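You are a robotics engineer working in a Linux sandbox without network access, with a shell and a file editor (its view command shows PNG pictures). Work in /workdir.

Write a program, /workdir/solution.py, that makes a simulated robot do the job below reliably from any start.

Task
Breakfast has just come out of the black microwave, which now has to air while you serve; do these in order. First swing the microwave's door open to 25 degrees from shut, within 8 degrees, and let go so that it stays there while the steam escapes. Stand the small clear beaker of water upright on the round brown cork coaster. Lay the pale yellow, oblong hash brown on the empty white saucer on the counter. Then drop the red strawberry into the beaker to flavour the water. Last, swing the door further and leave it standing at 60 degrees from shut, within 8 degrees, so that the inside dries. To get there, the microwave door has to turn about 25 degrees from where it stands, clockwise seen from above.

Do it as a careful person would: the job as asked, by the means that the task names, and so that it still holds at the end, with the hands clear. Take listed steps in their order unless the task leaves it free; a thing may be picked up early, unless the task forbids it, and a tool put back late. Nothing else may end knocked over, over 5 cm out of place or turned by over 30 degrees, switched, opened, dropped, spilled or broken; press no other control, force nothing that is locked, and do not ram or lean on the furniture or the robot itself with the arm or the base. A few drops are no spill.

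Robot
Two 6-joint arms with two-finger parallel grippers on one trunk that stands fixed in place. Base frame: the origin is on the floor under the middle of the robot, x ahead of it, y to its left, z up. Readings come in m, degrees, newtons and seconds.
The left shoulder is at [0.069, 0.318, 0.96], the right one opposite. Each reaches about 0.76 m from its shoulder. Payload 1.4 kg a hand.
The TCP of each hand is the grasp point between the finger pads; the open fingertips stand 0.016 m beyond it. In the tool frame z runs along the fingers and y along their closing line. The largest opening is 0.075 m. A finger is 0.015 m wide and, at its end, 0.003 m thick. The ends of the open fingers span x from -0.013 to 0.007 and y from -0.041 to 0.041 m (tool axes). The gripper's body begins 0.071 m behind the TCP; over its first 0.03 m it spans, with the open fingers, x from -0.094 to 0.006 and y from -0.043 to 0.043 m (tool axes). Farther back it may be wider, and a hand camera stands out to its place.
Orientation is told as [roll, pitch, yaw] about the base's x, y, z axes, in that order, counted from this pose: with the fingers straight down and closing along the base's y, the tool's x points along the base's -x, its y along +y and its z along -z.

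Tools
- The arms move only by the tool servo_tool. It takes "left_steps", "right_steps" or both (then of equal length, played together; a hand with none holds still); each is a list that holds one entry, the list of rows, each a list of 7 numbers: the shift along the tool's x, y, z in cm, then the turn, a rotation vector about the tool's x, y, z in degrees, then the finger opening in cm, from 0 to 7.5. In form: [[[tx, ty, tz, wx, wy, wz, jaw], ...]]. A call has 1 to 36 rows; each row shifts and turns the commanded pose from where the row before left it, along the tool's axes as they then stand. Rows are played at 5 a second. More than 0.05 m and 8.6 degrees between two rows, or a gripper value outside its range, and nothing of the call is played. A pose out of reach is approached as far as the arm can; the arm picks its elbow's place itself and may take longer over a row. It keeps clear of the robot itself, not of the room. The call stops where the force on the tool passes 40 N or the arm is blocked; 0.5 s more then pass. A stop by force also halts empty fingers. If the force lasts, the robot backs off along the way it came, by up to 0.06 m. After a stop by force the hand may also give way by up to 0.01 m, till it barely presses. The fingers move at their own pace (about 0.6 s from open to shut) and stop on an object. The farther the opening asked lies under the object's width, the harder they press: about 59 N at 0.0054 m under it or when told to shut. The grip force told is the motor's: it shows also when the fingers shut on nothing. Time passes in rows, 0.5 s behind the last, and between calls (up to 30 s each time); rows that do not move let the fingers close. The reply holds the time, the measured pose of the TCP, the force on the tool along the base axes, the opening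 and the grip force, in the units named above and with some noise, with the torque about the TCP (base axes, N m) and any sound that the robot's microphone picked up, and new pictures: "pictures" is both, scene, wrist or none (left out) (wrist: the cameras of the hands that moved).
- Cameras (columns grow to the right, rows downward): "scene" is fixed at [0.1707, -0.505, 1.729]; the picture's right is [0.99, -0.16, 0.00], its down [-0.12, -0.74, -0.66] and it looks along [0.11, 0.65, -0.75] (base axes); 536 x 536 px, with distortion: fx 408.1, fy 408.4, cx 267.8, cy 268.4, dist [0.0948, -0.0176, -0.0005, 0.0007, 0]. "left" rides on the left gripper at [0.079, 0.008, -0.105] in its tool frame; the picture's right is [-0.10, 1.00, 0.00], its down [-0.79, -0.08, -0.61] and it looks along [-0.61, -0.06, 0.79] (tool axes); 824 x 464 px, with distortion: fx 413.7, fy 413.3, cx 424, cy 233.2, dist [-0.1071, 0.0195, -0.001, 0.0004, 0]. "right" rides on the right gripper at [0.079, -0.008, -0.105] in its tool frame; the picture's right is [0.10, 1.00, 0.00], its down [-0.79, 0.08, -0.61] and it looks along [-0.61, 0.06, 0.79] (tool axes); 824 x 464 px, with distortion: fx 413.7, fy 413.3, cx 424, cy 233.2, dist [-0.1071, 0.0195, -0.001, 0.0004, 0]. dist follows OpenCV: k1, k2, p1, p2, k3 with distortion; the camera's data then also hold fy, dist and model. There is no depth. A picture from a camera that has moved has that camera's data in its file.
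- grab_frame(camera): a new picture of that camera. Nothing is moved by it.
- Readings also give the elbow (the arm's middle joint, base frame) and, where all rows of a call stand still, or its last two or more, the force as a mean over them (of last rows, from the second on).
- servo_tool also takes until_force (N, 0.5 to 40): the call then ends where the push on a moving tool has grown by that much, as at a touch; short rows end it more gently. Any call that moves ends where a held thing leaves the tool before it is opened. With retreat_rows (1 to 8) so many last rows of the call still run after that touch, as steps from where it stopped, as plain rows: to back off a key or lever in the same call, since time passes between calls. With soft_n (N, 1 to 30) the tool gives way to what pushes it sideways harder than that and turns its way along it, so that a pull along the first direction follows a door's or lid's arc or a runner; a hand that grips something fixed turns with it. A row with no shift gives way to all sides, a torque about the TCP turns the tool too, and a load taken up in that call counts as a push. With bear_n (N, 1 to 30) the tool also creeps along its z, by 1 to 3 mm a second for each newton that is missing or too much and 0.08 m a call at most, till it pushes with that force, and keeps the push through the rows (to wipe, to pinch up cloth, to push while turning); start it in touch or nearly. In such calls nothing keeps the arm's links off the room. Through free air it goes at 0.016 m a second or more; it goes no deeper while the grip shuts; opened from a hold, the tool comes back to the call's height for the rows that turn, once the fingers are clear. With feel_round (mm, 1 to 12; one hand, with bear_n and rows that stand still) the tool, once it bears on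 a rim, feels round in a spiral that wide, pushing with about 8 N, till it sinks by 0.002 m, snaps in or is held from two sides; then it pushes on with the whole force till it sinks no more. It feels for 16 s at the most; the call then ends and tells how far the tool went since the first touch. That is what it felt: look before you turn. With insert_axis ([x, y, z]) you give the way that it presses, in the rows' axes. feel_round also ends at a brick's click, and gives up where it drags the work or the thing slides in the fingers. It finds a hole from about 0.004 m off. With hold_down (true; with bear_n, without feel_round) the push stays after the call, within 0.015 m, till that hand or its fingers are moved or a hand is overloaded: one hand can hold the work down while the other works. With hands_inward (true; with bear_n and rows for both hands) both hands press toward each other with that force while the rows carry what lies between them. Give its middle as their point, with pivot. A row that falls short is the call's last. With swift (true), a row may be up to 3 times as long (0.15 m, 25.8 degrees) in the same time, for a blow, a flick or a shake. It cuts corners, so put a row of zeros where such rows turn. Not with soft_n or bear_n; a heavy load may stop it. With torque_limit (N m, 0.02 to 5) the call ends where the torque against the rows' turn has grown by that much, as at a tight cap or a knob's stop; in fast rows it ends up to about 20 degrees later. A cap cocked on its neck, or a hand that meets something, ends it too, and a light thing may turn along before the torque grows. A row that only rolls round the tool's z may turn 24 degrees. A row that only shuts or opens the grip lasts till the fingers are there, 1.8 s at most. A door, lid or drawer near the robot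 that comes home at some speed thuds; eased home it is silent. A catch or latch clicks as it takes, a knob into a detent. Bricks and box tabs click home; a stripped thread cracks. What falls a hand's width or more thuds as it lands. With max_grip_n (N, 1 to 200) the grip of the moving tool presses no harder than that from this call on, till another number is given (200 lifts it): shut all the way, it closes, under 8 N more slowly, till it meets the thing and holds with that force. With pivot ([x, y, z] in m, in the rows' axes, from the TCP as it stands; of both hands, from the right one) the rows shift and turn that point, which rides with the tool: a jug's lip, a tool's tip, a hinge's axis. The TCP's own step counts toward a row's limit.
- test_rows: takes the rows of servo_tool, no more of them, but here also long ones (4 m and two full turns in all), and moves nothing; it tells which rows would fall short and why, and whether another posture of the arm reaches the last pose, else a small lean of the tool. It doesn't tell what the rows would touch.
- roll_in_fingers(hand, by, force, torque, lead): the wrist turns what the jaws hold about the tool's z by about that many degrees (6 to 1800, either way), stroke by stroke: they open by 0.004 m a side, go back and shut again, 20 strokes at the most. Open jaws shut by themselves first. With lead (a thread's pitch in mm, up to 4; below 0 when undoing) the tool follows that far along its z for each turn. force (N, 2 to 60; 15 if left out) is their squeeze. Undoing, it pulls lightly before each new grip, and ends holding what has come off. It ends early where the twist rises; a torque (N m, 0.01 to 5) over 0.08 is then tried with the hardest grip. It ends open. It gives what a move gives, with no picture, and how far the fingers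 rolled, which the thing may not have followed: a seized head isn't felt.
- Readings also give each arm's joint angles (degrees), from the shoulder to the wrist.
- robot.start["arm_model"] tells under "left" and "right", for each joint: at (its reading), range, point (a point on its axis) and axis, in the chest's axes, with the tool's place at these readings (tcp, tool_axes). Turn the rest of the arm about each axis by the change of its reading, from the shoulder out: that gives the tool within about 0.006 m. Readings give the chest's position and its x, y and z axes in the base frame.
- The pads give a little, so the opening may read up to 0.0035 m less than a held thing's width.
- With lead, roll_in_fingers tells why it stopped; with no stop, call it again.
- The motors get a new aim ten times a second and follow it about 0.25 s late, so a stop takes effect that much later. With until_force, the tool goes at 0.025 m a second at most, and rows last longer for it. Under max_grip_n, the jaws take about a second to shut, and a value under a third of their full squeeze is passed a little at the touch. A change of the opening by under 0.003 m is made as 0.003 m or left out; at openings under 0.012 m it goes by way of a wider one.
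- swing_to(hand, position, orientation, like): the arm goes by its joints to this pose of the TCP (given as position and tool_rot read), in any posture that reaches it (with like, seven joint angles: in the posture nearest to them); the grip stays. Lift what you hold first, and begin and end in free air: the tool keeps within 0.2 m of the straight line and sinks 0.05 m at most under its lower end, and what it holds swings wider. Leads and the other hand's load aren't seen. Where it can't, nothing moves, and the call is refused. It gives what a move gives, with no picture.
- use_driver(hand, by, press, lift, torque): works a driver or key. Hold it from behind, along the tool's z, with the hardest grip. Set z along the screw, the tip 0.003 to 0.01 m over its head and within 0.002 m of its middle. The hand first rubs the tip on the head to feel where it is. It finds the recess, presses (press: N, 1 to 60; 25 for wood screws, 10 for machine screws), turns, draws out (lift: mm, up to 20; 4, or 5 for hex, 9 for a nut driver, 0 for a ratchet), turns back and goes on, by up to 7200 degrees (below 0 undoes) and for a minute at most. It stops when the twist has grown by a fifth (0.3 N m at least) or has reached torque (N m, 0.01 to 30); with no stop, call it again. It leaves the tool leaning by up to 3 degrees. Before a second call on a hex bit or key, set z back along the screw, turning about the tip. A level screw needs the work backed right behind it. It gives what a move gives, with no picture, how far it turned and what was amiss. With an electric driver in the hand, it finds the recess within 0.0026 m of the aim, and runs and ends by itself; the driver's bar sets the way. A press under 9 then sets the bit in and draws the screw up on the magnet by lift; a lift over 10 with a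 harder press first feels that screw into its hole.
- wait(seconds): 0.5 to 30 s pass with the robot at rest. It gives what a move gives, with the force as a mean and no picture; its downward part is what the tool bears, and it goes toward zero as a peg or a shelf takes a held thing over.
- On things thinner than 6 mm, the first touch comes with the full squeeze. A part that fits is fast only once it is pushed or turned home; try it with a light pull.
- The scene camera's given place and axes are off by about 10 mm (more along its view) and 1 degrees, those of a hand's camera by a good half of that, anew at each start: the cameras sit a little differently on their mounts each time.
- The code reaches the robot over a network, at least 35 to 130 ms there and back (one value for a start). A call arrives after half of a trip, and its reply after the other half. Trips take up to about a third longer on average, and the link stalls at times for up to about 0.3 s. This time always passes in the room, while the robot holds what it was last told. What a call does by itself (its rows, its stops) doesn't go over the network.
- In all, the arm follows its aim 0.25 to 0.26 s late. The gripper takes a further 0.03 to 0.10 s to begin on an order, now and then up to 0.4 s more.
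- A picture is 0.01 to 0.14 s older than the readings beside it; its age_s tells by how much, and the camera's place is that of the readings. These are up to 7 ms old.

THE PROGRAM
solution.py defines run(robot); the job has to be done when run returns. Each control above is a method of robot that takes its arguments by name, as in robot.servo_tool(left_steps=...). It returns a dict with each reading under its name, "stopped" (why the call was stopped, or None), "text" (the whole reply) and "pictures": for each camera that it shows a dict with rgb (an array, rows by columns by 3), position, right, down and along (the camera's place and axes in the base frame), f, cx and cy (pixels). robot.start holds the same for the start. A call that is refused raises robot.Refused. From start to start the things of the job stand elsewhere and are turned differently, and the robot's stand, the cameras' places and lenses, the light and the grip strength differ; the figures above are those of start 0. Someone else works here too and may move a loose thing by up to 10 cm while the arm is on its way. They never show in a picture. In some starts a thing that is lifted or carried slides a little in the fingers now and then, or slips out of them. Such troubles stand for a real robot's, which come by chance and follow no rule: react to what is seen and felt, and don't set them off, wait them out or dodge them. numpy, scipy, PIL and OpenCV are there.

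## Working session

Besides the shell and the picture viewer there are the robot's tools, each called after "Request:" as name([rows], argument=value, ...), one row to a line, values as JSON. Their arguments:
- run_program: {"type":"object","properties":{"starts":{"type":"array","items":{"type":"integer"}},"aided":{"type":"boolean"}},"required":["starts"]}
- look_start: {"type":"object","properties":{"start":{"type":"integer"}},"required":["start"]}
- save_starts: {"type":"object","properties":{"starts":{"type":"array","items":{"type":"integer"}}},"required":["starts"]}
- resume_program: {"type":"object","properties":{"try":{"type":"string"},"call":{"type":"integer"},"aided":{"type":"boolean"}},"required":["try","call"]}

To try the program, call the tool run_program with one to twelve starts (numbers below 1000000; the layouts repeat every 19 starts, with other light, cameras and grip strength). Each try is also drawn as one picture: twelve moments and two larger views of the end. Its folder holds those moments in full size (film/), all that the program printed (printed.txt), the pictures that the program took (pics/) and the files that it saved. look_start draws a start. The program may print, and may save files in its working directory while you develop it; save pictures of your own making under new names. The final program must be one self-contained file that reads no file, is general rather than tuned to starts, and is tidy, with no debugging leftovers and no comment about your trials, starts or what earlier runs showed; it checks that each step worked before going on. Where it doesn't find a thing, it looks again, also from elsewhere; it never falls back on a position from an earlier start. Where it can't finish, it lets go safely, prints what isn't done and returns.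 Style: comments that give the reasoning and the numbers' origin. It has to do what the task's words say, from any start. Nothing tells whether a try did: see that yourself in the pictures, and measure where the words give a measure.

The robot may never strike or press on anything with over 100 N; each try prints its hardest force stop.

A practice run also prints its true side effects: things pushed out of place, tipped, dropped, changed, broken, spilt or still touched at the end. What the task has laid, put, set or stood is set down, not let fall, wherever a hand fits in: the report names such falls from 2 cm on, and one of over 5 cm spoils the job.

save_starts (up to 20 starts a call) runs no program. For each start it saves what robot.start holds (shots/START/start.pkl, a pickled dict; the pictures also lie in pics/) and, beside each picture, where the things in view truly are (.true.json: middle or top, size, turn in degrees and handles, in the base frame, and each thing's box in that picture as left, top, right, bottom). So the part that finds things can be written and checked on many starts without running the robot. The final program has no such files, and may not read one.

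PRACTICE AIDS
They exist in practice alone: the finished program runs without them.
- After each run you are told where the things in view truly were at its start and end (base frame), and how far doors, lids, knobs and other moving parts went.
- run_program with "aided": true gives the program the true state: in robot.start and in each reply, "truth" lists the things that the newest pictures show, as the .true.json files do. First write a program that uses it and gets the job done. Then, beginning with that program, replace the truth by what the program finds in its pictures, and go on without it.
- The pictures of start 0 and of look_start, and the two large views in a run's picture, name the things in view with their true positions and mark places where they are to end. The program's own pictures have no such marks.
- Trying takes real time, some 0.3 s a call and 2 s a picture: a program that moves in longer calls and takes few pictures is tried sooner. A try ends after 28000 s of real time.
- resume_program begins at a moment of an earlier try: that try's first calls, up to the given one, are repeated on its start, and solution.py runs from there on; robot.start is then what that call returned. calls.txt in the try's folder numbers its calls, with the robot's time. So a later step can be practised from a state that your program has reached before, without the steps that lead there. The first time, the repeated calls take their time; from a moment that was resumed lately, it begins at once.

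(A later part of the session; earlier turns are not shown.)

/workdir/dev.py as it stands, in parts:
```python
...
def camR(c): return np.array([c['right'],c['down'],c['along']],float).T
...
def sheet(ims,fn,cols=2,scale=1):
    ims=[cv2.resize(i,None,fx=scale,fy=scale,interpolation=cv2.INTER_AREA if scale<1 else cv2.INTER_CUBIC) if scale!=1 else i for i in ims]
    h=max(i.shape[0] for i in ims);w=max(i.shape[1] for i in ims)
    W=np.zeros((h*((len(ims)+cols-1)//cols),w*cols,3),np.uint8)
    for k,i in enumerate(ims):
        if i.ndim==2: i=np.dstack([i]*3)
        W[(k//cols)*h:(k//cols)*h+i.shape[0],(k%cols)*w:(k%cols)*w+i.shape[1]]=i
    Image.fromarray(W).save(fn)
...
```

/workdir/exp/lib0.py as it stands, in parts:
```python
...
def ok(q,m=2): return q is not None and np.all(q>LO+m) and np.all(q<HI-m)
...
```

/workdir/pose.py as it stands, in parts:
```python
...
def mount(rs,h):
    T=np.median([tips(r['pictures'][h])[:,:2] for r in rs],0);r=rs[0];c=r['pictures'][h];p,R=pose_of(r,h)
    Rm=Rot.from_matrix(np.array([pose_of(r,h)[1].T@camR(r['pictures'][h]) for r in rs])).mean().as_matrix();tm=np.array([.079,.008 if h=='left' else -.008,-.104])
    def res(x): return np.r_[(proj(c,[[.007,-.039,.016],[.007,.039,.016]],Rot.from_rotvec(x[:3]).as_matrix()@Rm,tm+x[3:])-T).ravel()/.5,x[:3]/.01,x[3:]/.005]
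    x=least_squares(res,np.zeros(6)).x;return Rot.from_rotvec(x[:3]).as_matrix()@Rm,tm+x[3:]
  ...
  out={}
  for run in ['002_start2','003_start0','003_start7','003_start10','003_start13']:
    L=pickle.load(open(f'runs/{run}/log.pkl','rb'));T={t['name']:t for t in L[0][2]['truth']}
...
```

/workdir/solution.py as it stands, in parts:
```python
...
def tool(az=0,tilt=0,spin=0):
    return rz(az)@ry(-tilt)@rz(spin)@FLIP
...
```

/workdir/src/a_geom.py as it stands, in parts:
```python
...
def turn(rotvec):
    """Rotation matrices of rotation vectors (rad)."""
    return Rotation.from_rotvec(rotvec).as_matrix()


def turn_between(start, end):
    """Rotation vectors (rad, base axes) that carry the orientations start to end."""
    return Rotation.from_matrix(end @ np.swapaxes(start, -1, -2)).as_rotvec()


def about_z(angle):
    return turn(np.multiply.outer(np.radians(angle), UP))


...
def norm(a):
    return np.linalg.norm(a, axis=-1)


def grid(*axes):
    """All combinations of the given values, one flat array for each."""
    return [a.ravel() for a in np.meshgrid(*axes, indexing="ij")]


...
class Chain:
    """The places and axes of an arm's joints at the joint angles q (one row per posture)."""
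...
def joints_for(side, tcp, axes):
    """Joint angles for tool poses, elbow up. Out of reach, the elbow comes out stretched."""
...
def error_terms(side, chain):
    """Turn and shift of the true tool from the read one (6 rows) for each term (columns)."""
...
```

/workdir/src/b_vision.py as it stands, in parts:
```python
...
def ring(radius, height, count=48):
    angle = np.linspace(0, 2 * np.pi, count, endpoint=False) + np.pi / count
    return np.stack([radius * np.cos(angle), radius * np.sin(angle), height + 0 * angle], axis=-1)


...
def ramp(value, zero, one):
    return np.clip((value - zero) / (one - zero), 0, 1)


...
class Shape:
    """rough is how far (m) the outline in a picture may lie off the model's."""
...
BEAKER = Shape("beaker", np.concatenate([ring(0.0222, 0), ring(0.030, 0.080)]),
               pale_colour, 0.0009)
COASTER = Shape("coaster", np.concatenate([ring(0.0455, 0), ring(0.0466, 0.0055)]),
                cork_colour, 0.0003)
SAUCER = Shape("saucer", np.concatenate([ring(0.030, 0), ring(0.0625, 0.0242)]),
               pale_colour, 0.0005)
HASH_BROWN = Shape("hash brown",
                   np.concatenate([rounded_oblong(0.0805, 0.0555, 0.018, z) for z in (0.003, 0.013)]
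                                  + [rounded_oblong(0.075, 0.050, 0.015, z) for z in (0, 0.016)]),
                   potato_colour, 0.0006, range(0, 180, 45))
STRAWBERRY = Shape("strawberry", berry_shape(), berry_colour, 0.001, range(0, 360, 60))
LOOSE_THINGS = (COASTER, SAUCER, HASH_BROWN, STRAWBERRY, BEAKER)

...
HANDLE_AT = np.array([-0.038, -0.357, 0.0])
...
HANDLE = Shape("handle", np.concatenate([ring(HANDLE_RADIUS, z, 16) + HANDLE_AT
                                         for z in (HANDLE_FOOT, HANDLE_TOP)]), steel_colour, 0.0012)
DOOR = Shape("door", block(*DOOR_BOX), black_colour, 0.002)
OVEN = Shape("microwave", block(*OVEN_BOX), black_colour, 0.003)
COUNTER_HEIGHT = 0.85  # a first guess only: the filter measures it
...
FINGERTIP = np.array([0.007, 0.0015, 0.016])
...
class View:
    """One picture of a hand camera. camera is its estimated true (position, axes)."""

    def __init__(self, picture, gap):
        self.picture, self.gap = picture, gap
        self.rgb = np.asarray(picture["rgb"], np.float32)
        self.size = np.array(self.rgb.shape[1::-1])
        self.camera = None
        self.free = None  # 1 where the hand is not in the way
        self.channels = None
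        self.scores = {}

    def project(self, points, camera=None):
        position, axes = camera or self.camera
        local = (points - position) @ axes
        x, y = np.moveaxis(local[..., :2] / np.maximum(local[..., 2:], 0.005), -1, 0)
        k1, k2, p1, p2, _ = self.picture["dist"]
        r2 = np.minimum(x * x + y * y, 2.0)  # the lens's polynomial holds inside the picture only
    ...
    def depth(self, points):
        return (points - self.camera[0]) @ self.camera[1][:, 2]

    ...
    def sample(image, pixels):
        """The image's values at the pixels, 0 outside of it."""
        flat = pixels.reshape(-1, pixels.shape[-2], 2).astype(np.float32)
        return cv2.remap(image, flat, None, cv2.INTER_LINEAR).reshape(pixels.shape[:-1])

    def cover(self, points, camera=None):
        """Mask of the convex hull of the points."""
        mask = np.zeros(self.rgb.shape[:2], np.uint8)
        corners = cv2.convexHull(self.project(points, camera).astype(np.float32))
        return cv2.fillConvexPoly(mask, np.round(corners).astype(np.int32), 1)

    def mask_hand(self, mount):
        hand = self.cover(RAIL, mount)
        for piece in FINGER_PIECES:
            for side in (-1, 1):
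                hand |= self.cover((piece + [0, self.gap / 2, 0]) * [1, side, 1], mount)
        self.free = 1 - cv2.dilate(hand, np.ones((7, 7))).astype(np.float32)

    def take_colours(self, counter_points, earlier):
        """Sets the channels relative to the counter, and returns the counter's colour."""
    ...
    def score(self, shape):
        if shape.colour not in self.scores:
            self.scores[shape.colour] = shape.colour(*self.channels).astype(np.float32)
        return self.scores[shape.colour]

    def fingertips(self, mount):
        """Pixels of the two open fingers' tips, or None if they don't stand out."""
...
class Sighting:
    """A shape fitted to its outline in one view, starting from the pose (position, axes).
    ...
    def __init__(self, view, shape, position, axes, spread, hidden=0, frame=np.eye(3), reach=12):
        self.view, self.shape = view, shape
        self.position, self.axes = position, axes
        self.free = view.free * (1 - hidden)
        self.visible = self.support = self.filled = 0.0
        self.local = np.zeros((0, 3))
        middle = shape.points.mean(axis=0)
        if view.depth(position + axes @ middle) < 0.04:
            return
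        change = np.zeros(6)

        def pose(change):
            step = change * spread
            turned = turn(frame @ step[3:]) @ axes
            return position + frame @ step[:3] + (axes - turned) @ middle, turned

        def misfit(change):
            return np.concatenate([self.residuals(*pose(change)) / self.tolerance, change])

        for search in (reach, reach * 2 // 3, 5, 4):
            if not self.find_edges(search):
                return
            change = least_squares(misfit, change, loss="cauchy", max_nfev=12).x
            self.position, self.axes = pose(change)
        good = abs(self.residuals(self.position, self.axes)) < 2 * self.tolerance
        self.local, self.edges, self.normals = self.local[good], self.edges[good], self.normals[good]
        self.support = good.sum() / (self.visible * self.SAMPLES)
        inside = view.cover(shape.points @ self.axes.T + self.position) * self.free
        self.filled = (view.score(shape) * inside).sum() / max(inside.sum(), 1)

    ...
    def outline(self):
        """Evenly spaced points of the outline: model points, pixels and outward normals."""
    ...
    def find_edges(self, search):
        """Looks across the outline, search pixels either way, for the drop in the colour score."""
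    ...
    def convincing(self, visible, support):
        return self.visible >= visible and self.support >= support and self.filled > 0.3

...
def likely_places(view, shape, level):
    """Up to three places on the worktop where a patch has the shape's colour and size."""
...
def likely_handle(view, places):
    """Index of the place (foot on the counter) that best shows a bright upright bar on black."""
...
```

View /workdir/v/a.png

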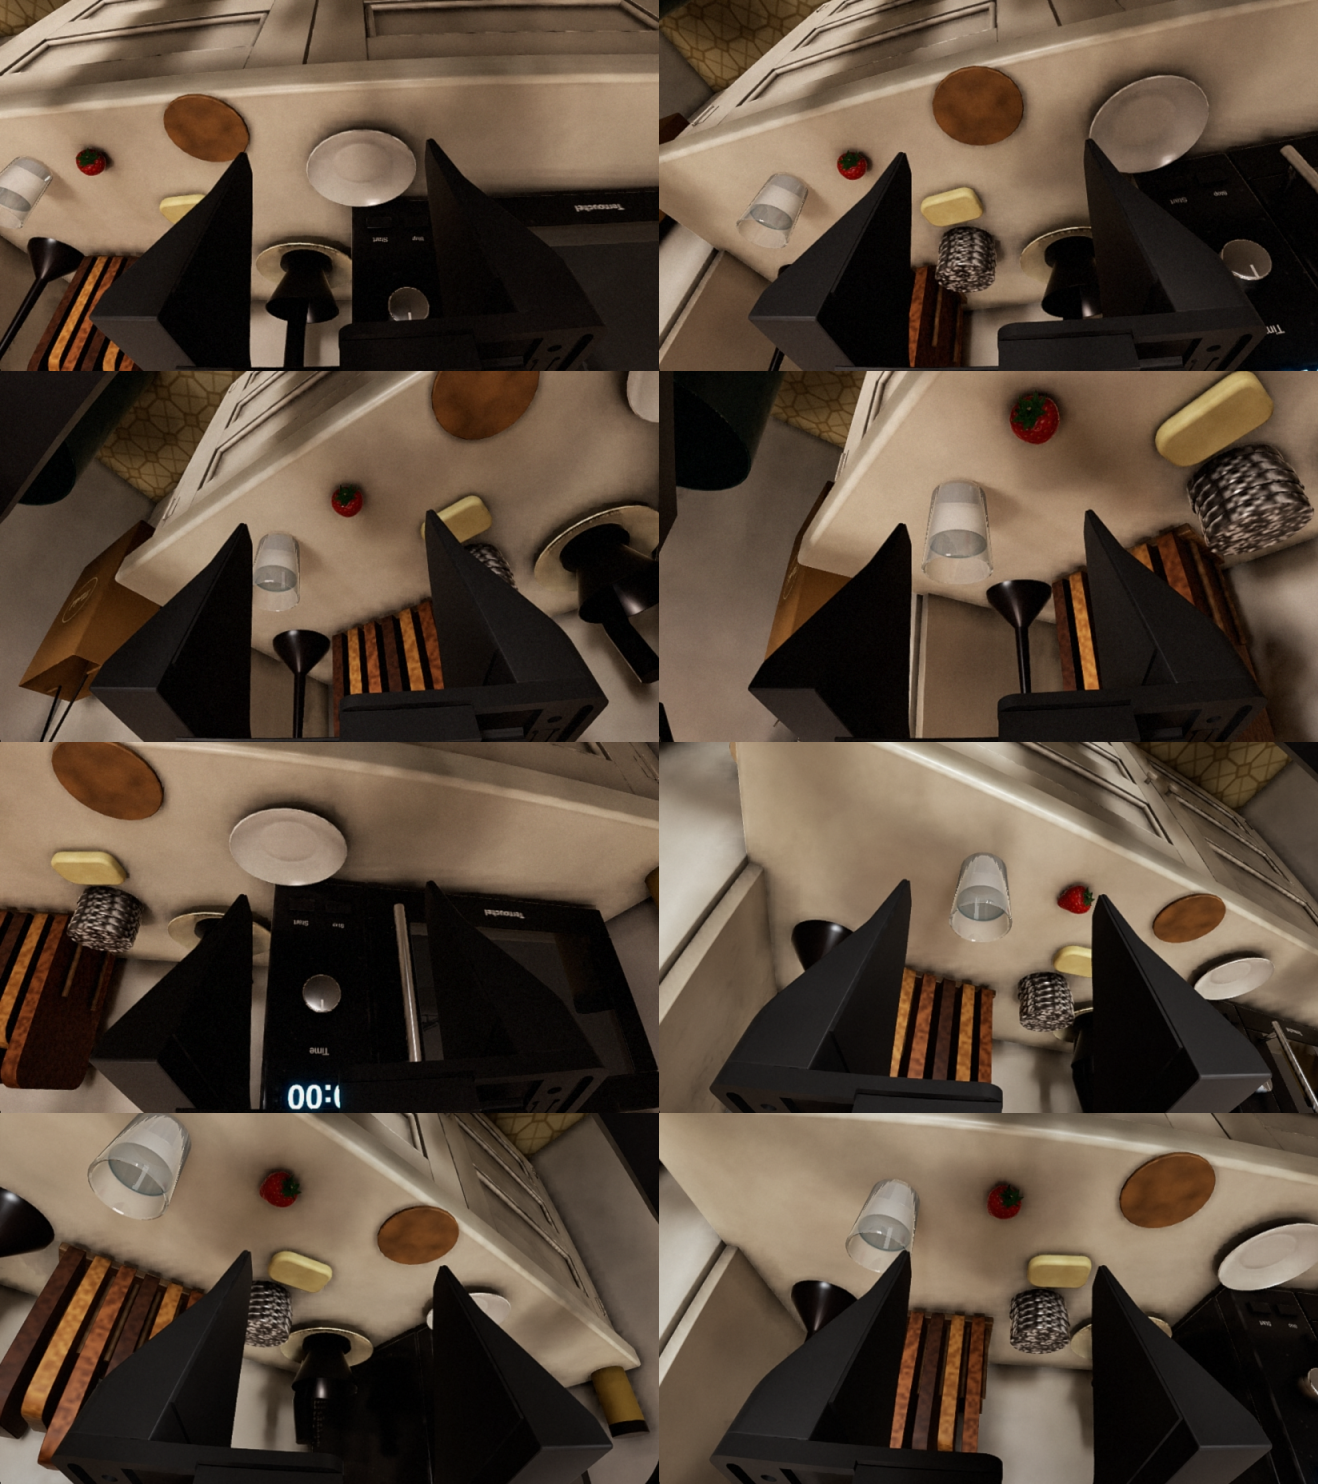

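```bash
cd /workdir && cat > src/c_map.py <<'EOF'
# ---------------------------------------------------------------------------------- map

class Thing:
    """What is known of a thing; slot indexes its x, y and heading in the filter's state."""

    def __init__(self, shape, slot):
        self.shape, self.slot, self.name = shape, slot, shape.name
        self.known = False  # whether the state holds its place
        self.held = False
        self.fresh = False  # whether the newest picture showed it
        self.lift = 0.0  # of its foot above the counter


class Map:
    """Kalman filter over the counter's height, both arms' errors and the things' places."""
    # Outline points of one thing share their errors (blur, shadow, a rough model), so all of
    # them together count as this many measurements.
    POINTS_PER_OUTLINE = 8
    # A sighting that needs the state changed by over 5 standard deviations shows a moved thing.
    GATE = 25.0

    def __init__(self):
        self.state, spread = np.array([COUNTER_HEIGHT]), [0.008]

        def new_slot(spreads):
            spread.extend(spreads)
            self.state = np.append(self.state, np.zeros(len(spreads)))
            return np.arange(len(spread) - len(spreads), len(spread))

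        self.arm_slots = {side: new_slot([1.0] * (ERROR_TERMS + 6)) for side in (1, -1)}
        self.things = {shape: Thing(shape, new_slot([0, 0, 0])) for shape in LOOSE_THINGS}
        self.oven = Thing(OVEN, new_slot([0, 0, 0, 0]))  # the fourth is the door's angle
        self.covariance = np.diag(np.square(spread))
        self.looked_from = {side: (np.zeros(3), np.eye(3)) for side in (1, -1)}
        self.counter_colour = {side: np.log([170.0, 150.0, 125.0]) for side in (1, -1)}

    @property
    def level(self):
        return self.state[0]

    @property
    def door_angle(self):
        return self.state[self.oven.slot[3]]

    def heading(self, thing):
        return self.state[thing.slot[2]]

    def pose(self, shape, state=None):
        """Position and axes of a loose thing, the microwave, its door or the handle."""
        state = self.state if state is None else state
        thing = self.things.get(shape, self.oven)
        x, y, heading = state[thing.slot[:3]]
        if shape in (DOOR, HANDLE):
            heading -= state[thing.slot[3]]
        return np.array([x, y, state[0] + thing.lift]), about_z(heading)

    def place(self, shape):
        return self.pose(shape)[0]

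    def points(self, shape):
        position, axes = self.pose(shape)
        return shape.points @ axes.T + position

    def standing(self):
        """The loose things whose place on the counter is known."""
        return [thing for thing in self.things.values() if thing.known and not thing.held]

    def reset(self, slot, values, spreads):
        """Forgets what was known of these entries of the state."""
        self.state[slot] = values
        self.covariance[slot, :] = self.covariance[:, slot] = 0
        self.covariance[slot, slot] = np.square(spreads)

    def put(self, thing, position, heading, spread):
        turnable = len(thing.shape.headings) > 1
        self.reset(thing.slot, [position[0], position[1], heading * turnable],
                   [spread, spread, 30 * turnable])
        thing.known, thing.held = True, False

    # ------------------------------------------------------------------ the arms' errors

    def fading(self, side, position, axes):
        """How much of the local error at the last picture still holds at these poses."""
        then = self.looked_from[side]
        way = norm(position - then[0]) + 0.1 * norm(turn_between(then[1], axes))
        return np.exp(-0.5 * (way / LOCAL_RANGE) ** 2)

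    def error_matrix(self, side, position, axes):
        position, axes = np.reshape(position, (-1, 3)), np.reshape(axes, (-1, 3, 3))
        chain = Chain(side, joints_for(side, position, axes))
        local = self.fading(side, position, axes)[:, None, None] * np.diag(LOCAL_SPREAD)
        return np.concatenate([error_terms(side, chain), local], axis=2)

    def error(self, side, position, axes):
        error = self.error_matrix(side, position, axes) @ self.state[self.arm_slots[side]]
        return error.reshape(np.shape(position)[:-1] + (6,))

    def true_pose(self, side, position, axes):
        """Where the tool is when it reads these poses."""
        error = self.error(side, position, axes)
        return position + error[..., 3:], turn(error[..., :3]) @ axes

    def read_pose(self, side, position, axes):
        """What the tool reads when it is at these poses."""
        read = position, axes
        for _ in range(3):
            error = self.error(side, *read)
            read = position - error[..., 3:], turn(-error[..., :3]) @ axes
        return read

    # ------------------------------------------------------------------------- pictures

    def open_view(self, side, read, mount, picture, gap):
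        """Prepares a picture taken at the read pose of the tool."""
        local = self.arm_slots[side][-6:]
        kept = self.fading(side, *read)
        self.state[local] *= kept
        self.covariance[local, :] *= kept
        self.covariance[:, local] *= kept
        # The small extra stands for friction and for the picture being a little old.
        self.covariance[local, local] += 1 - kept ** 2 + 0.03
        self.looked_from[side] = read
        matrix = self.error_matrix(side, *read)[0]

        def camera_at(state):
            error = matrix @ state[self.arm_slots[side]]
            axes = turn(error[:3]) @ read[1]
            return read[0] + error[3:] + axes @ mount[0], axes @ mount[1]

        view = View(picture, gap, side, camera_at)
        view.camera = camera_at(self.state)
        view.mask_hand(mount)
        x, y = grid(np.arange(0.32, 0.48, 0.006), np.arange(-0.25, 0.75, 0.006))
        counter = np.stack([x, y, self.level + 0 * x], axis=-1)
        for thing in self.standing():
            counter = counter[norm((counter - self.place(thing.shape))[:, :2])
                              > thing.shape.radius + 0.01]
        self.counter_colour[side] = view.take_colours(counter, self.counter_colour[side])
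        return view

    def absorb(self, sighting):
        """Iterated Kalman update with an outline; returns False if it fails the gate."""
        view, shape = sighting.view, sighting.shape
        thing = self.things.get(shape, self.oven)
        used = np.concatenate([[0], self.arm_slots[view.side], thing.slot])
        noise = sighting.tolerance ** 2 * max(len(sighting.local) / self.POINTS_PER_OUTLINE, 1)

        def residuals(state):
            return sighting.residuals(*self.pose(shape, state), view.camera_at(state))

        state = self.state
        for _ in range(3):
            now = residuals(state)
            slopes = np.zeros((len(now), len(state)))
            for index, nudged in zip(used, state + 1e-5 * np.eye(len(state))[used]):
                slopes[:, index] = (residuals(nudged) - now) / 1e-5
            cross = self.covariance @ slopes.T
            expected = slopes @ cross + noise * np.eye(len(now))
            weights = np.linalg.solve(expected, slopes @ (state - self.state) - now)
            state = self.state + cross @ weights
        sighting.surprise = weights @ slopes @ cross @ weights
        if sighting.surprise > self.GATE:
            return False
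        self.state = state
        self.covariance = self.covariance - cross @ np.linalg.solve(expected, cross.T)
        self.covariance = (self.covariance + self.covariance.T) / 2
        view.camera = view.camera_at(state)
        view.sightings.append(sighting)
        return True

    def hidden(self, view, shape):
        """Mask of the known things that stand before this one; flat dishes hide nothing."""
        def distance(other):
            return norm(self.place(other) + other.height * UP - view.camera[0])

        mask = np.zeros(view.free.shape, np.uint8)
        if shape in self.things:
            for other in self.standing():
                if other.shape not in (shape, COASTER, SAUCER) and (
                        not self.things[shape].known or distance(other.shape) < distance(shape)):
                    mask |= view.cover(self.points(other.shape))
        return cv2.dilate(mask, np.ones((5, 5)))

    def sight(self, view, shape, position, headings):
        """The best outline near the position, of those begun at the given headings."""
        turning = 0.4 * (len(shape.headings) > 1)
        spread = np.array([0.012, 0.012, 0.004, 0.02, 0.02, turning])
        hidden = self.hidden(view, shape)
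        sightings = [Sighting(view, shape, position, about_z(heading), spread, hidden)
                     for heading in headings]
        return max(sightings, key=lambda sighting: sighting.merit)

    def follow(self, view, thing):
        """Finds a known thing where it is expected, or marks it as lost if it plainly isn't."""
        shape = thing.shape
        sighting = self.sight(view, shape, self.place(shape), [self.heading(thing)])
        if shape is STRAWBERRY and sighting.convincing(0.8, 0.4):
            # Seen end on, the berry is round, and its heading may have been mistaken.
            other = self.sight(view, shape, sighting.position, shape.headings)
            if other.merit > sighting.merit + 0.1 and norm(turn_between(other.axes, sighting.axes)) > 0.5:
                self.put(thing, self.place(shape), other.heading, 0.006)
                sighting = other
        thing.fresh = sighting.convincing(0.35, 0.6) and self.absorb(sighting)
        return sighting

    def discover(self, view, thing):
        """Searches the whole picture for a thing that is new, lost or not where it was."""
        shape = thing.shape
        sightings = [self.sight(view, shape, place + self.lift_at(shape, place) * UP, shape.headings)
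                     for place in likely_places(view, shape, self.level)]
        sightings = [sighting for sighting in sightings if sighting.convincing(0.7, 0.72)]
        if not sightings:
            return
        best = max(sightings, key=lambda sighting: sighting.merit)
        if thing.known:
            # It may be where it was, and only the arm's error was larger than expected.
            same = self.sight(view, shape, best.position, [self.heading(thing)])
            if same.convincing(0.7, 0.6) and self.absorb(same):
                thing.fresh = True
                return
        before = self.state.copy(), self.covariance.copy(), thing.known, thing.lift
        self.put(thing, best.position, best.heading, 0.05)
        thing.lift = self.lift_at(shape, best.position)
        thing.fresh = self.absorb(best)
        if not thing.fresh:
            self.state, self.covariance, thing.known, thing.lift = before

    def lift_at(self, shape, position):
        """Height above the counter of what would carry the shape at the position."""
        for dish, reach, height in ((COASTER, COASTER.radius, COASTER.height),
                                    (SAUCER, 0.03, SAUCER_FLOOR)):
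            if shape not in (COASTER, SAUCER) and self.things[dish].known \
                    and norm((position - self.place(dish))[:2]) < reach:
                return height
        return 0.0

    def follow_microwave(self, view):
        """Finds the door's handle, and refines the door's direction by its dark outline."""
        oven = self.oven
        spread = np.array([0.012, 0.012, 0.004, 0.02, 0.02, 0])
        if oven.known:
            doubt = 3 * np.sqrt(self.covariance[oven.slot[3], oven.slot[3]])
            angles = self.door_angle + np.linspace(-doubt, doubt, 1 + 2 * int(doubt / 0.4))
            axes = about_z(self.heading(oven) - angles)
            hinges = self.place(OVEN) + np.zeros((len(axes), 3))
        else:
            # The door is shut at first and faces the robot roughly, somewhere at its left.
            feet = grid(np.arange(0.3, 0.6, 0.006), np.arange(0.3, 0.7, 0.003), [self.level])
            hinges = np.stack(feet, axis=-1) - HANDLE_AT
            axes = np.broadcast_to(np.eye(3), (len(hinges), 3, 3))
        best = likely_handle(view, hinges + axes @ HANDLE_AT)
        handle = Sighting(view, HANDLE, hinges[best], axes[best], spread, reach=9)
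        if not handle.convincing(0.3 if oven.known else 0.6, 0.7):
            return
        if not oven.known:
            self.reset(oven.slot, [*handle.position[:2], 0, 0], [0.05, 0.05, 4.0, 0.0])
        oven.fresh = self.absorb(handle)
        oven.known = oven.known or oven.fresh
        if oven.fresh:
            shape = OVEN if self.door_angle < 1 else DOOR
            body = Sighting(view, shape, *self.pose(shape), spread * [1, 1, 1, 0, 0, 0] + [0, 0, 0, 0, 0, 0.03])
            if body.convincing(0.15, 0.5):
                self.absorb(body)

    def take_in(self, view):
        """Updates the map with all that the picture shows."""
        for thing in [*self.things.values(), self.oven]:
            thing.fresh = False
            if thing.known:  # half a millimetre for what the shape's model gets wrong
                self.covariance[thing.slot[:2], thing.slot[:2]] += 0.0005 ** 2
        loose = [thing for thing in self.things.values() if not thing.held]
        missed = []
        for thing in loose:
            if thing.known:
                sighting = self.follow(view, thing)
                if sighting.visible > 0.7 and sighting.filled < 0.2:
                    missed.append(thing)
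        for thing in loose:
            if not thing.fresh:
                self.discover(view, thing)
        for thing in missed:
            if not thing.fresh:  # once more, now that the other things have fixed the camera
                sighting = self.follow(view, thing)
                thing.known = sighting.visible <= 0.7 or sighting.filled >= 0.2
        self.follow_microwave(view)
EOF
python - <<'EOF'
import re
p='/workdir/src/b_vision.py';s=open(p).read()
s=s.replace('''    """One picture of a hand camera. camera is its estimated true (position, axes)."""

    def __init__(self, picture, gap):
        self.picture, self.gap = picture, gap
''','''    """One picture of a hand camera.

    camera is its estimated true (position, axes); camera_at gives these for a filter state.
    """

    def __init__(self, picture, gap, side=0, camera_at=None):
        self.picture, self.gap, self.side, self.camera_at = picture, gap, side, camera_at
        self.sightings = []
''')
s=s.replace("self.visible = self.support = self.filled = 0.0","self.visible = self.support = self.filled = self.merit = 0.0")
s=s.replace('''        good = abs(self.residuals(self.position, self.axes)) < 2 * self.tolerance
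''','''        off = abs(self.residuals(self.position, self.axes)) / self.tolerance
        self.merit = np.exp(-off ** 2).sum() / self.SAMPLES
        good = off < 2
''')
s=s.replace('''LOOSE_THINGS = (''','''SAUCER_FLOOR = 0.004  # above the counter
LOOSE_THINGS = (''')
open(p,'w').write(s)
EOF
cat > build.py <<'EOF'
import glob,sys
parts=[f for f in sorted(glob.glob('/workdir/src/[a-y]_*.py'))]
def text(dev): return '\n\n'.join(open(f).read().rstrip('\n')+'\n' for f in parts+(['/workdir/src/z_dev.py'] if dev else []))
open('/workdir/prog.py','w').write(text(False))
if len(sys.argv)>1: open('/workdir/solution.py','w').write(text(sys.argv[1]=='dev'))
EOF
cat > t_map.py <<'EOF'
import sys,time
from dev import *
import prog as S
from prog import *
NAME={'cork coaster':COASTER,'side saucer':SAUCER,'hash brown':HASH_BROWN,'strawberry':STRAWBERRY,'water beaker':BEAKER}
def read(r,h): return np.array(r[h+'_position']),Rotation.from_euler('xyz',r[h+'_tool_rot'],degrees=True).as_matrix()@FINGERS_DOWN
def mount_of(rs,h):
    r=rs[0];c=r['pictures'][h];p,R=read(r,h);nom=(R.T@(c['position']-p),R.T@camR(c))
    T=[View(r['pictures'][h],.075).fingertips(nom) for r in rs];print(h,'tips',[None if t is None else t.round(0).ravel().tolist() for t in T][:4],sum(t is None for t in T))
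    T=np.median([t for t in T if t is not None],0);v=View(c,.075)
    tips=(FINGERTIP+[0,.0375,0])*[[1,-1,1],[1,1,1]]
    m=lambda x:(nom[0]+x[3:]*.005,turn(x[:3]*.01)@nom[1])
    return m(least_squares(lambda x:np.r_[(v.project(tips,m(x))-T).ravel()/.5,x],np.zeros(6)).x)
def draw(view,m):
    im=view.picture['rgb'].copy()
    for sh in [t.shape for t in m.standing()]+([HANDLE,DOOR] if m.oven.known else []):
        P=m.points(sh)
        if view.depth(P).min()>.02: cv2.polylines(im,[(cv2.convexHull(view.project(P).astype(np.float32))*16).astype(np.int32)],True,(0,255,255),1,cv2.LINE_AA,4)
    for s in view.sightings:
        for e in s.edges: cv2.circle(im,tuple((e*16).astype(int)),20,(0,255,0),-1,cv2.LINE_AA,4)
    cv2.drawContours(im,cv2.findContours((view.free<.5).astype('uint8'),cv2.RETR_LIST,cv2.CHAIN_APPROX_SIMPLE)[0],-1,(255,0,0),1)
    return im
def go(run,verbose=True):
    L=pickle.load(open(f'runs/{run}/log.pkl','rb'));T={t['name']:t for t in L[0][2]['truth']}
    looks=[(c[0],r) for t,c,r in L if t=='look']
    mt={h:mount_of([r for k,r in looks if k==h],h) for h in('left','right')}
    m=Map();ims=[];views=[]
    for h,r in looks:
        t0=time.time();v=m.open_view(1 if h=='left' else -1,read(r,h),mt[h],r['pictures'][h],r[h+'_finger_gap']);m.take_in(v);views.append(v)
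        if verbose: print(h[0],'%.1fs'%(time.time()-t0),' '.join('%s v%.1f s%.2f f%.1f x%.0f|'%(s.shape.name[:4],s.visible,s.support,s.filled,s.surprise) for s in v.sightings))
        ims.append(draw(v,m))
    print(run,'level %.4f'%m.level,'oven',m.state[m.oven.slot],T['microwave door'].get('pivot'))
    for n,sh in NAME.items():
        if n in T: print('  ',n,m.things[sh].known,((m.place(sh)[:2]-T[n]['centre'][:2])*1000).round(1),'yaw %.0f true %.0f'%(m.heading(m.things[sh]),T[n]['yaw']))
    return m,ims,views
if __name__=='__main__':
    for run in sys.argv[1:]:
        m,ims,_=go(run,len(sys.argv)==2)
    sheet([ims[i] for i in (0,1,2,5,10,11,12,13)],'v/a.png',2,0.8)
EOF
python build.py && python t_map.py 003_start10
```

```text
left tips [[303.0, 190.0, 538.0, 173.0], [303.0, 190.0, 538.0, 173.0], [303.0, 190.0, 538.0, 173.0], [303.0, 190.0, 538.0, 173.0]] 1
right tips [[307.0, 171.0, 554.0, 190.0], [307.0, 171.0, 554.0, 190.0], [307.0, 171.0, 554.0, 190.0], [307.0, 171.0, 554.0, 190.0]] 0
l 0.8s coas v0.9 s1.00 f1.0 x1| sauc v1.0 s1.00 f0.5 x1| stra v1.0 s0.92 f0.7 x0|
l 0.8s coas v1.0 s1.00 f1.0 x2| stra v1.0 s0.97 f0.8 x1| hash v1.0 s1.00 f0.9 x1|
l 0.5s coas v0.6 s1.00 f1.0 x1| hash v0.5 s0.97 f0.9 x3| stra v1.0 s1.00 f0.8 x1|
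l 0.5s coas v1.0 s1.00 f1.0 x0| hash v1.0 s1.00 f0.9 x2| stra v1.0 s1.00 f0.8 x1| sauc v1.0 s0.98 f0.6 x3| beak v1.0 s0.91 f1.0 x1|
l 0.5s coas v0.7 s1.00 f1.0 x1| hash v0.6 s1.00 f0.9 x1| stra v1.0 s0.95 f0.8 x0|
l 0.4s hash v0.9 s1.00 f1.0 x2| stra v1.0 s1.00 f0.8 x0| beak v1.0 s0.89 f0.7 x5|
l 0.4s coas v1.0 s1.00 f1.0 x1| sauc v0.9 s1.00 f0.3 x3| hash v0.8 s1.00 f0.9 x2| stra v1.0 s0.97 f0.8 x0| beak v0.5 s0.88 f1.3 x4|
l 0.4s coas v0.9 s1.00 f0.9 x3| hash v0.5 s0.76 f0.9 x0| stra v1.0 s0.97 f0.8 x0|
l 0.4s coas v1.0 s1.00 f1.0 x1| hash v0.8 s1.00 f0.9 x1|
l 0.5s coas v1.0 s1.00 f1.0 x0| hash v1.0 s1.00 f0.9 x1| stra v1.0 s1.00 f0.7 x1| beak v1.0 s0.77 f1.1 x1|
l 0.3s coas v0.8 s1.00 f1.0 x2| hash v1.0 s0.98 f0.9 x1| sauc v1.0 s1.00 f0.8 x0| hand v0.8 s0.96 f0.9 x0|
r 0.4s coas v1.0 s1.00 f0.9 x2| sauc v0.8 s0.81 f1.0 x2| hash v0.6 s1.00 f0.9 x3| stra v0.8 s1.00 f0.8 x1| beak v1.0 s0.91 f1.1 x3|
r 0.4s coas v1.0 s1.00 f1.0 x0| hash v1.0 s1.00 f0.9 x1| stra v1.0 s1.00 f0.8 x0| beak v0.9 s0.93 f1.2 x1|
r 0.3s coas v1.0 s1.00 f1.0 x1| sauc v0.8 s1.00 f1.0 x1| hash v0.9 s0.98 f0.9 x1| stra v1.0 s1.00 f0.8 x0| beak v0.8 s0.94 f1.3 x0|
r 0.4s coas v0.4 s1.00 f0.9 x1| hash v1.0 s1.00 f0.8 x1| stra v1.0 s1.00 f0.9 x1| beak v0.8 s0.98 f1.1 x0|
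r 0.3s coas v1.0 s1.00 f1.0 x4| sauc v0.7 s0.95 f1.2 x6| hash v0.8 s1.00 f0.9 x1| stra v0.8 s0.98 f0.9 x1|
r 0.4s coas v1.0 s1.00 f0.9 x3| sauc v0.8 s0.64 f0.8 x0| hash v0.9 s1.00 f0.8 x1| stra v1.0 s1.00 f0.9 x1| beak v1.0 s0.91 f1.1 x0|
r 0.3s coas v0.5 s1.00 f1.0 x2| hash v0.8 s0.98 f0.8 x1| stra v1.0 s1.00 f0.9 x0| beak v0.8 s1.00 f1.1 x0|
r 0.4s coas v1.0 s1.00 f1.0 x1| sauc v0.8 s0.83 f0.9 x1| hash v0.6 s1.00 f0.9 x0| stra v1.0 s0.94 f0.9 x1| beak v1.0 s0.89 f1.0 x0|
003_start10 level 0.8471 oven [0.5811 0.8623 0.0227 0.    ] [0.479, 0.818, 1.0]
   cork coaster True [-0.6  1.6] yaw 0 true -101
   side saucer True [-0.7  3.6] yaw 0 true 95
   hash brown True [-1.7  0.7] yaw 97 true -84
   strawberry True [-5.9 -0. ] yaw -117 true 154
   water beaker True [-0.8  0.2] yaw 0 true -153
```

View /workdir/v/a.png

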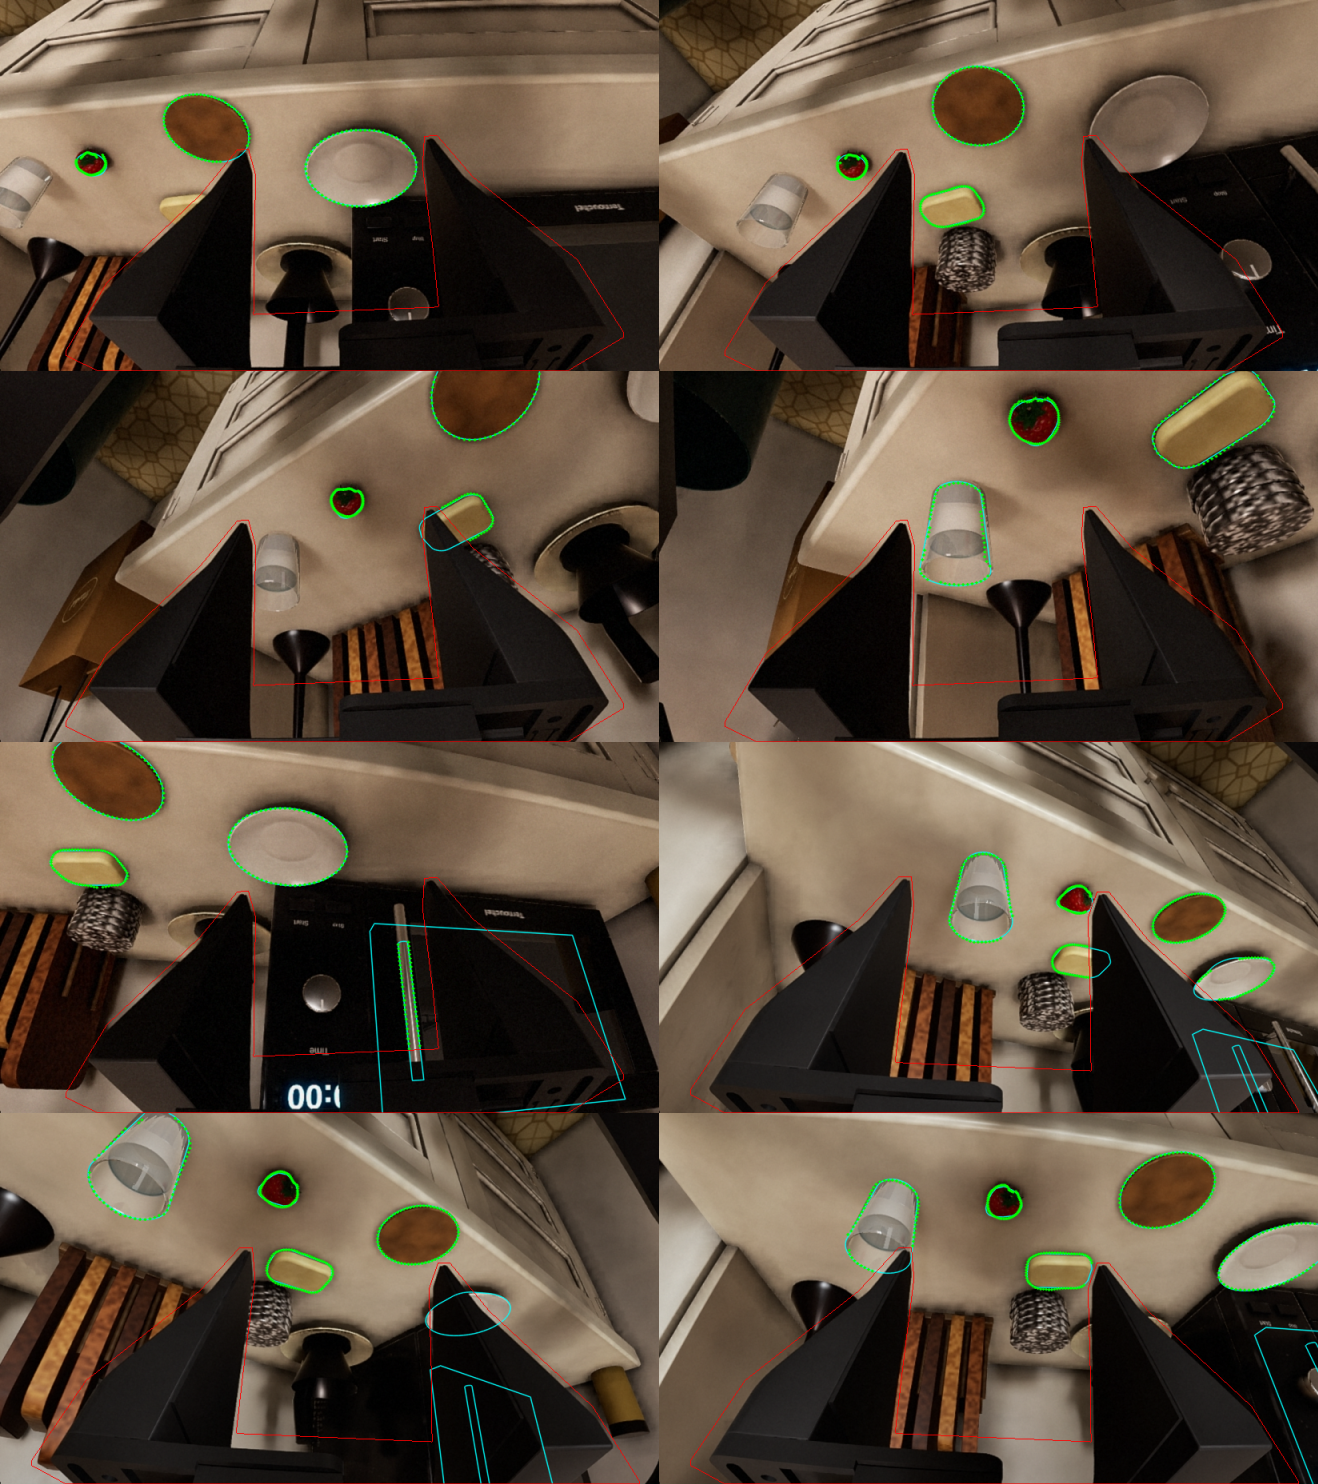

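```bash
cd /workdir && cat > t_sc.py <<'EOF'
from t_map import *
out=[];ber=[]
for run in ['003_start10','003_start0','003_start7','003_start13']:
    m,ims,views=go(run,False)
    v=views[1]
    out+=[v.picture['rgb'][:300],np.clip(128+100*v.score(SAUCER),0,255).astype('uint8')[:300]]
    for k in (4,5,14):
        v=views[k];u=v.project(m.place(STRAWBERRY)+.015*UP).astype(int)
        cut=lambda a:cv2.resize(cv2.getRectSubPix(a,(110,110),(float(u[0]),float(u[1]))),(200,200))
        ber+=[cut(np.clip(v.rgb*1.8,0,255).astype('uint8')),cut(np.clip(128+150*v.channels[1],0,255).astype('uint8'))]
sheet(out,'v/a.png',2,.75);sheet(ber,'v/b.png',6)
EOF
python t_sc.py | grep -v tips
```

```text
003_start10 level 0.8471 oven [0.5811 0.8623 0.0227 0.    ] [0.479, 0.818, 1.0]
   cork coaster True [-0.6  1.6] yaw 0 true -101
   side saucer True [-0.7  3.6] yaw 0 true 95
   hash brown True [-1.7  0.7] yaw 97 true -84
   strawberry True [-5.9 -0. ] yaw -117 true 154
   water beaker True [-0.8  0.2] yaw 0 true -153
003_start0 level 0.8482 oven [ 0.4845  0.8104 -1.6708  0.    ] [0.479, 0.818, 1.0]
   cork coaster True [-0.2 -0.4] yaw 0 true -176
   side saucer True [0.3 3.8] yaw 0 true -88
   hash brown True [-1.1 -0.6] yaw 2 true 3
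   strawberry True [2.3 0.1] yaw 32 true 39
   water beaker True [ 0.9 -0.9] yaw 0 true -106
003_start7 level 0.8479 oven [ 0.4789  0.816  -0.5377  0.    ] [0.479, 0.818, 1.0]
   cork coaster True [-0.4 -0.2] yaw 0 true -179
   side saucer True [-1.2  1.2] yaw 0 true -108
   hash brown True [-0.3 -1.1] yaw 85 true 85
   strawberry True [4.1 1.4] yaw 31 true 34
   water beaker True [3.2 2.3] yaw 0 true 78
003_start13 level 0.8458 oven [0.5591 0.8529 0.1205 0.    ] [0.479, 0.818, 1.0]
   cork coaster True [0.8 0.1] yaw 0 true 103
   side saucer True [-1.1  3.4] yaw 0 true -10
   hash brown True [-0.4  1.9] yaw 90 true -90
   strawberry True [ 5.2 -2. ] yaw -15 true -26
   water beaker True [3.7 1.6] yaw 0 true 164
```

View /workdir/v/a.png

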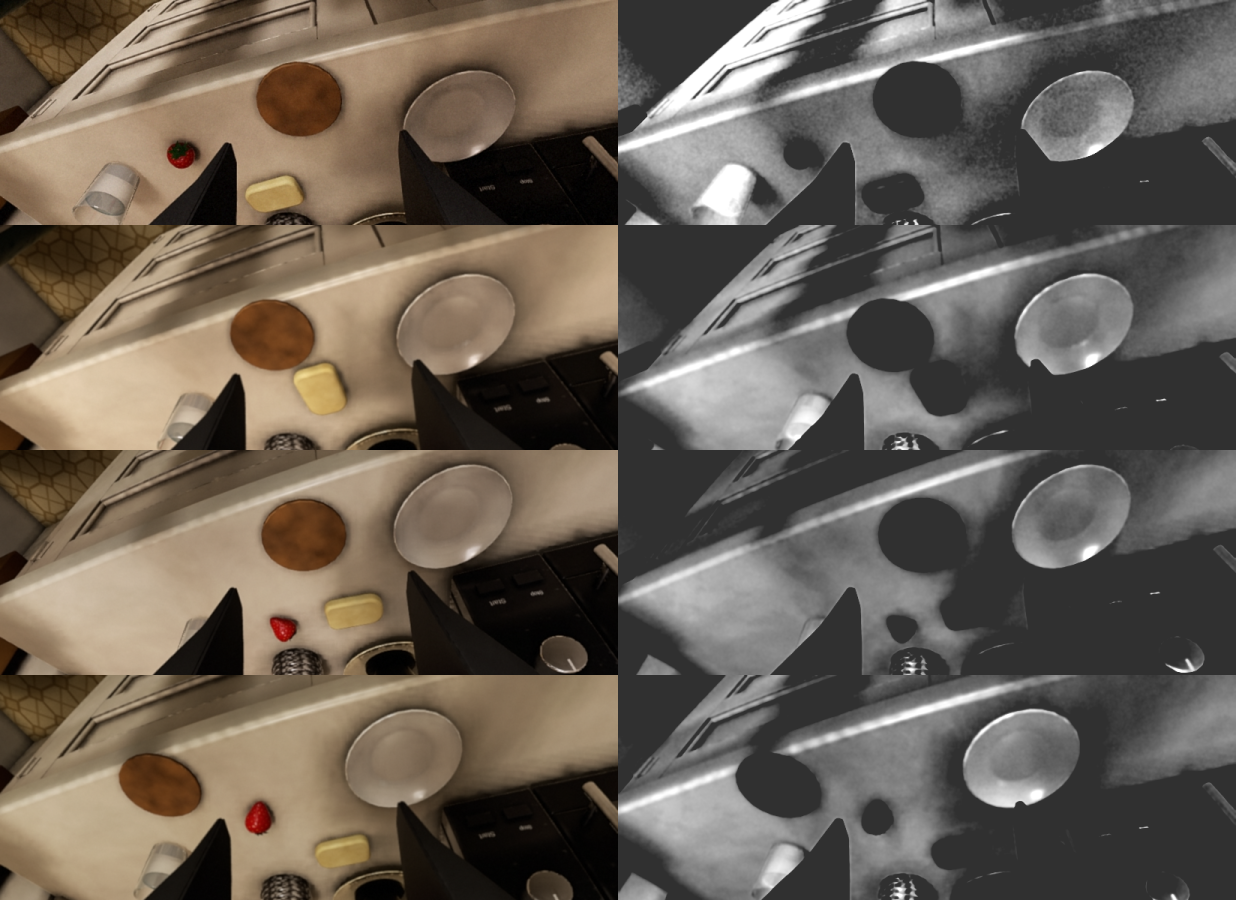

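View /workdir/v/b.png

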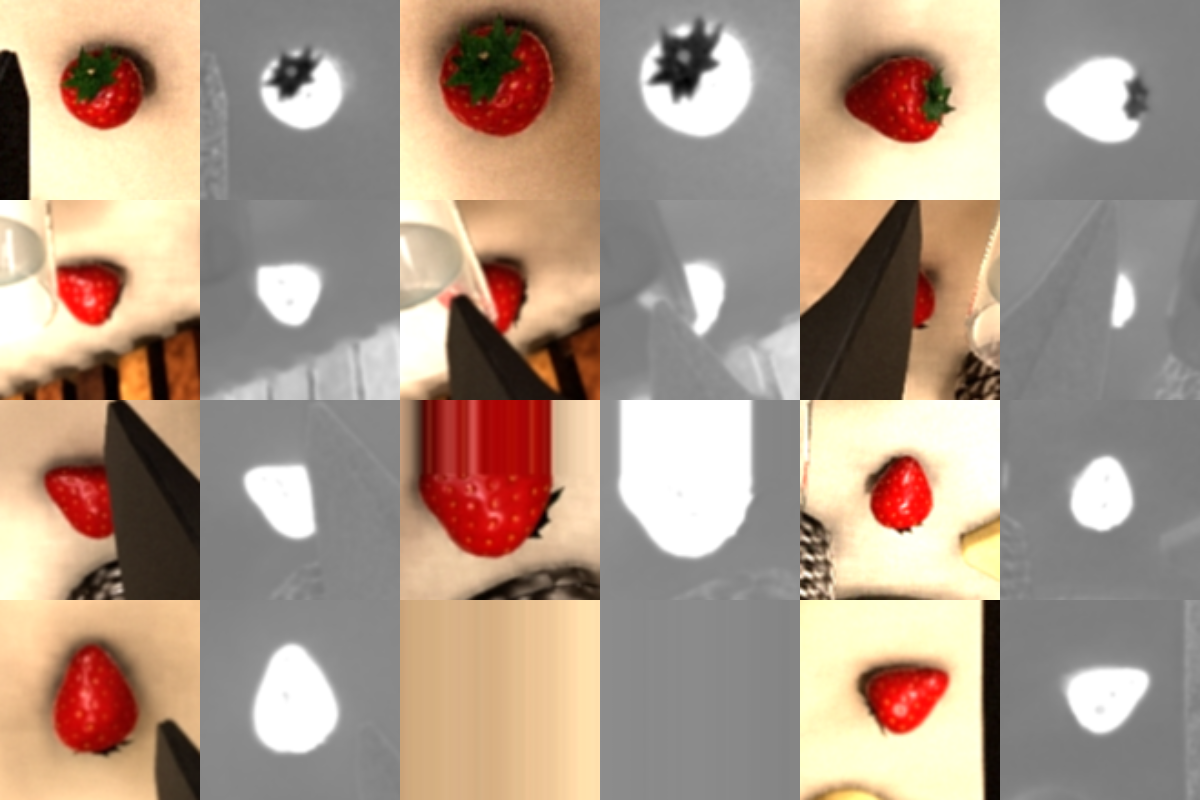

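```bash
cd /workdir && cat > t_b.py <<'EOF'
from t_map import *
P=pickle.load(open('poses.pkl','rb'))
sl=[];data=[]
def berry_colour2(l,r,b):
    s=np.maximum(ramp(r,0.2,1.0)*ramp(b,-0.6,-0.35),ramp(r,-0.1,-0.35)).astype(np.float32)
    return cv2.morphologyEx(s,cv2.MORPH_CLOSE,cv2.getStructuringElement(cv2.MORPH_ELLIPSE,(7,7)))
for k,fs in P.items():
    for f in fs:
        if f['sd'][:3].max()>.01: continue
        v=View(f['c'],.075);v.camera=(f['cam'][1],f['cam'][0]);v.mask_hand((f['tm'],f['Rm']))
        x,y=grid(np.arange(.32,.48,.006),np.arange(-.25,.75,.006));C=np.c_[x,y,.85+0*x]
        for n in NAME: C=C[norm((C-f['T'][n]['centre'])[:,:2])>NAME[n].radius+.012]
        v.take_colours(C,0);u=v.project(C[v.depth(C)>.03]);u=u[v.sample(v.free,u)>.99]
        l,r,b=[v.sample(c,u) for c in v.channels];ok=l>-.7
        if ok.sum()>200 and l[ok].std()>.08:
            p=(b-.7*r)[ok];c=np.polyfit(l[ok],p,1);sl.append((c[0],p.std(),(p-np.polyval(c,l[ok])).std()))
        t=f['T']['strawberry'];data.append((v,np.array([*t['centre'][:2],.85]),about_z(t['yaw'])))
sl=np.array(sl);print('slope pct',np.percentile(sl[:,0],[5,25,50,75,95]),sl[:,1:].mean(0))
X=np.array([-.0255,-.022,-.013,-.004,.003,.009,.014])
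def shape(p): return np.concatenate([ring(r,0,20)[:,[2,0,1]]*[1,1,p[14]]+[x+p[15]+(p[16] if i==0 else p[17] if i==6 else 0),0,h] for i,(x,r,h) in enumerate(zip(X,p[:7],p[7:14]))])
p0=np.r_[.003,.0072,.0122,.016,.0168,.0145,.008, .008,.009,.0115,.014,.0148,.016,.017,.87,.005,0,0];p=p0.copy()
for it in range(5):
    sh=Shape('b',shape(p),berry_colour2,.0006);ss=[]
    for v,pos,R in data:
        s=Sighting(v,sh,pos,R,np.array([.0007,.0007,.0005,.001,.001,.02]))
        if s.visible>.9 and s.support>.5:
            s.find_edges(5);ss.append(s)
    def res(p):
        pts=shape(p);o=[]
        for s in ss:
            uv=s.view.project(pts@s.axes.T+s.position);o.append(((uv@s.normals.T).max(0)-dot(s.edges,s.normals))*s.view.depth(s.position)/413*1000)
        return np.r_[np.concatenate(o),(p-p0)/np.r_[[.0005]*14,.03,.001,.001,.001]]
    sol=least_squares(res,p,loss='cauchy',f_scale=.5,x_scale=np.r_[[.001]*14,.05,.001,.001,.001]);p=sol.x;print(len(ss),'mad mm %.2f'%np.median(abs(sol.fun)),np.median(abs(res(p0))))
print(p[:7],p[7:14],p[14:])
EOF
python t_b.py
```

```text
slope pct [0.1883 0.212  0.2634 0.3027 0.3432] [0.0571 0.0297]
59 mad mm 0.36 0.48091031897284564
60 mad mm 0.34 0.6843478193230688
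60 mad mm 0.33 0.8113180026933615
60 mad mm 0.33 0.792433008717489
60 mad mm 0.33 0.8594725548123923
[0.0029 0.005  0.0114 0.0153 0.0162 0.0145 0.0073] [0.0075 0.008  0.0115 0.0153 0.016  0.0146 0.0134] [ 0.9436  0.0046  0.0022 -0.0005]
```

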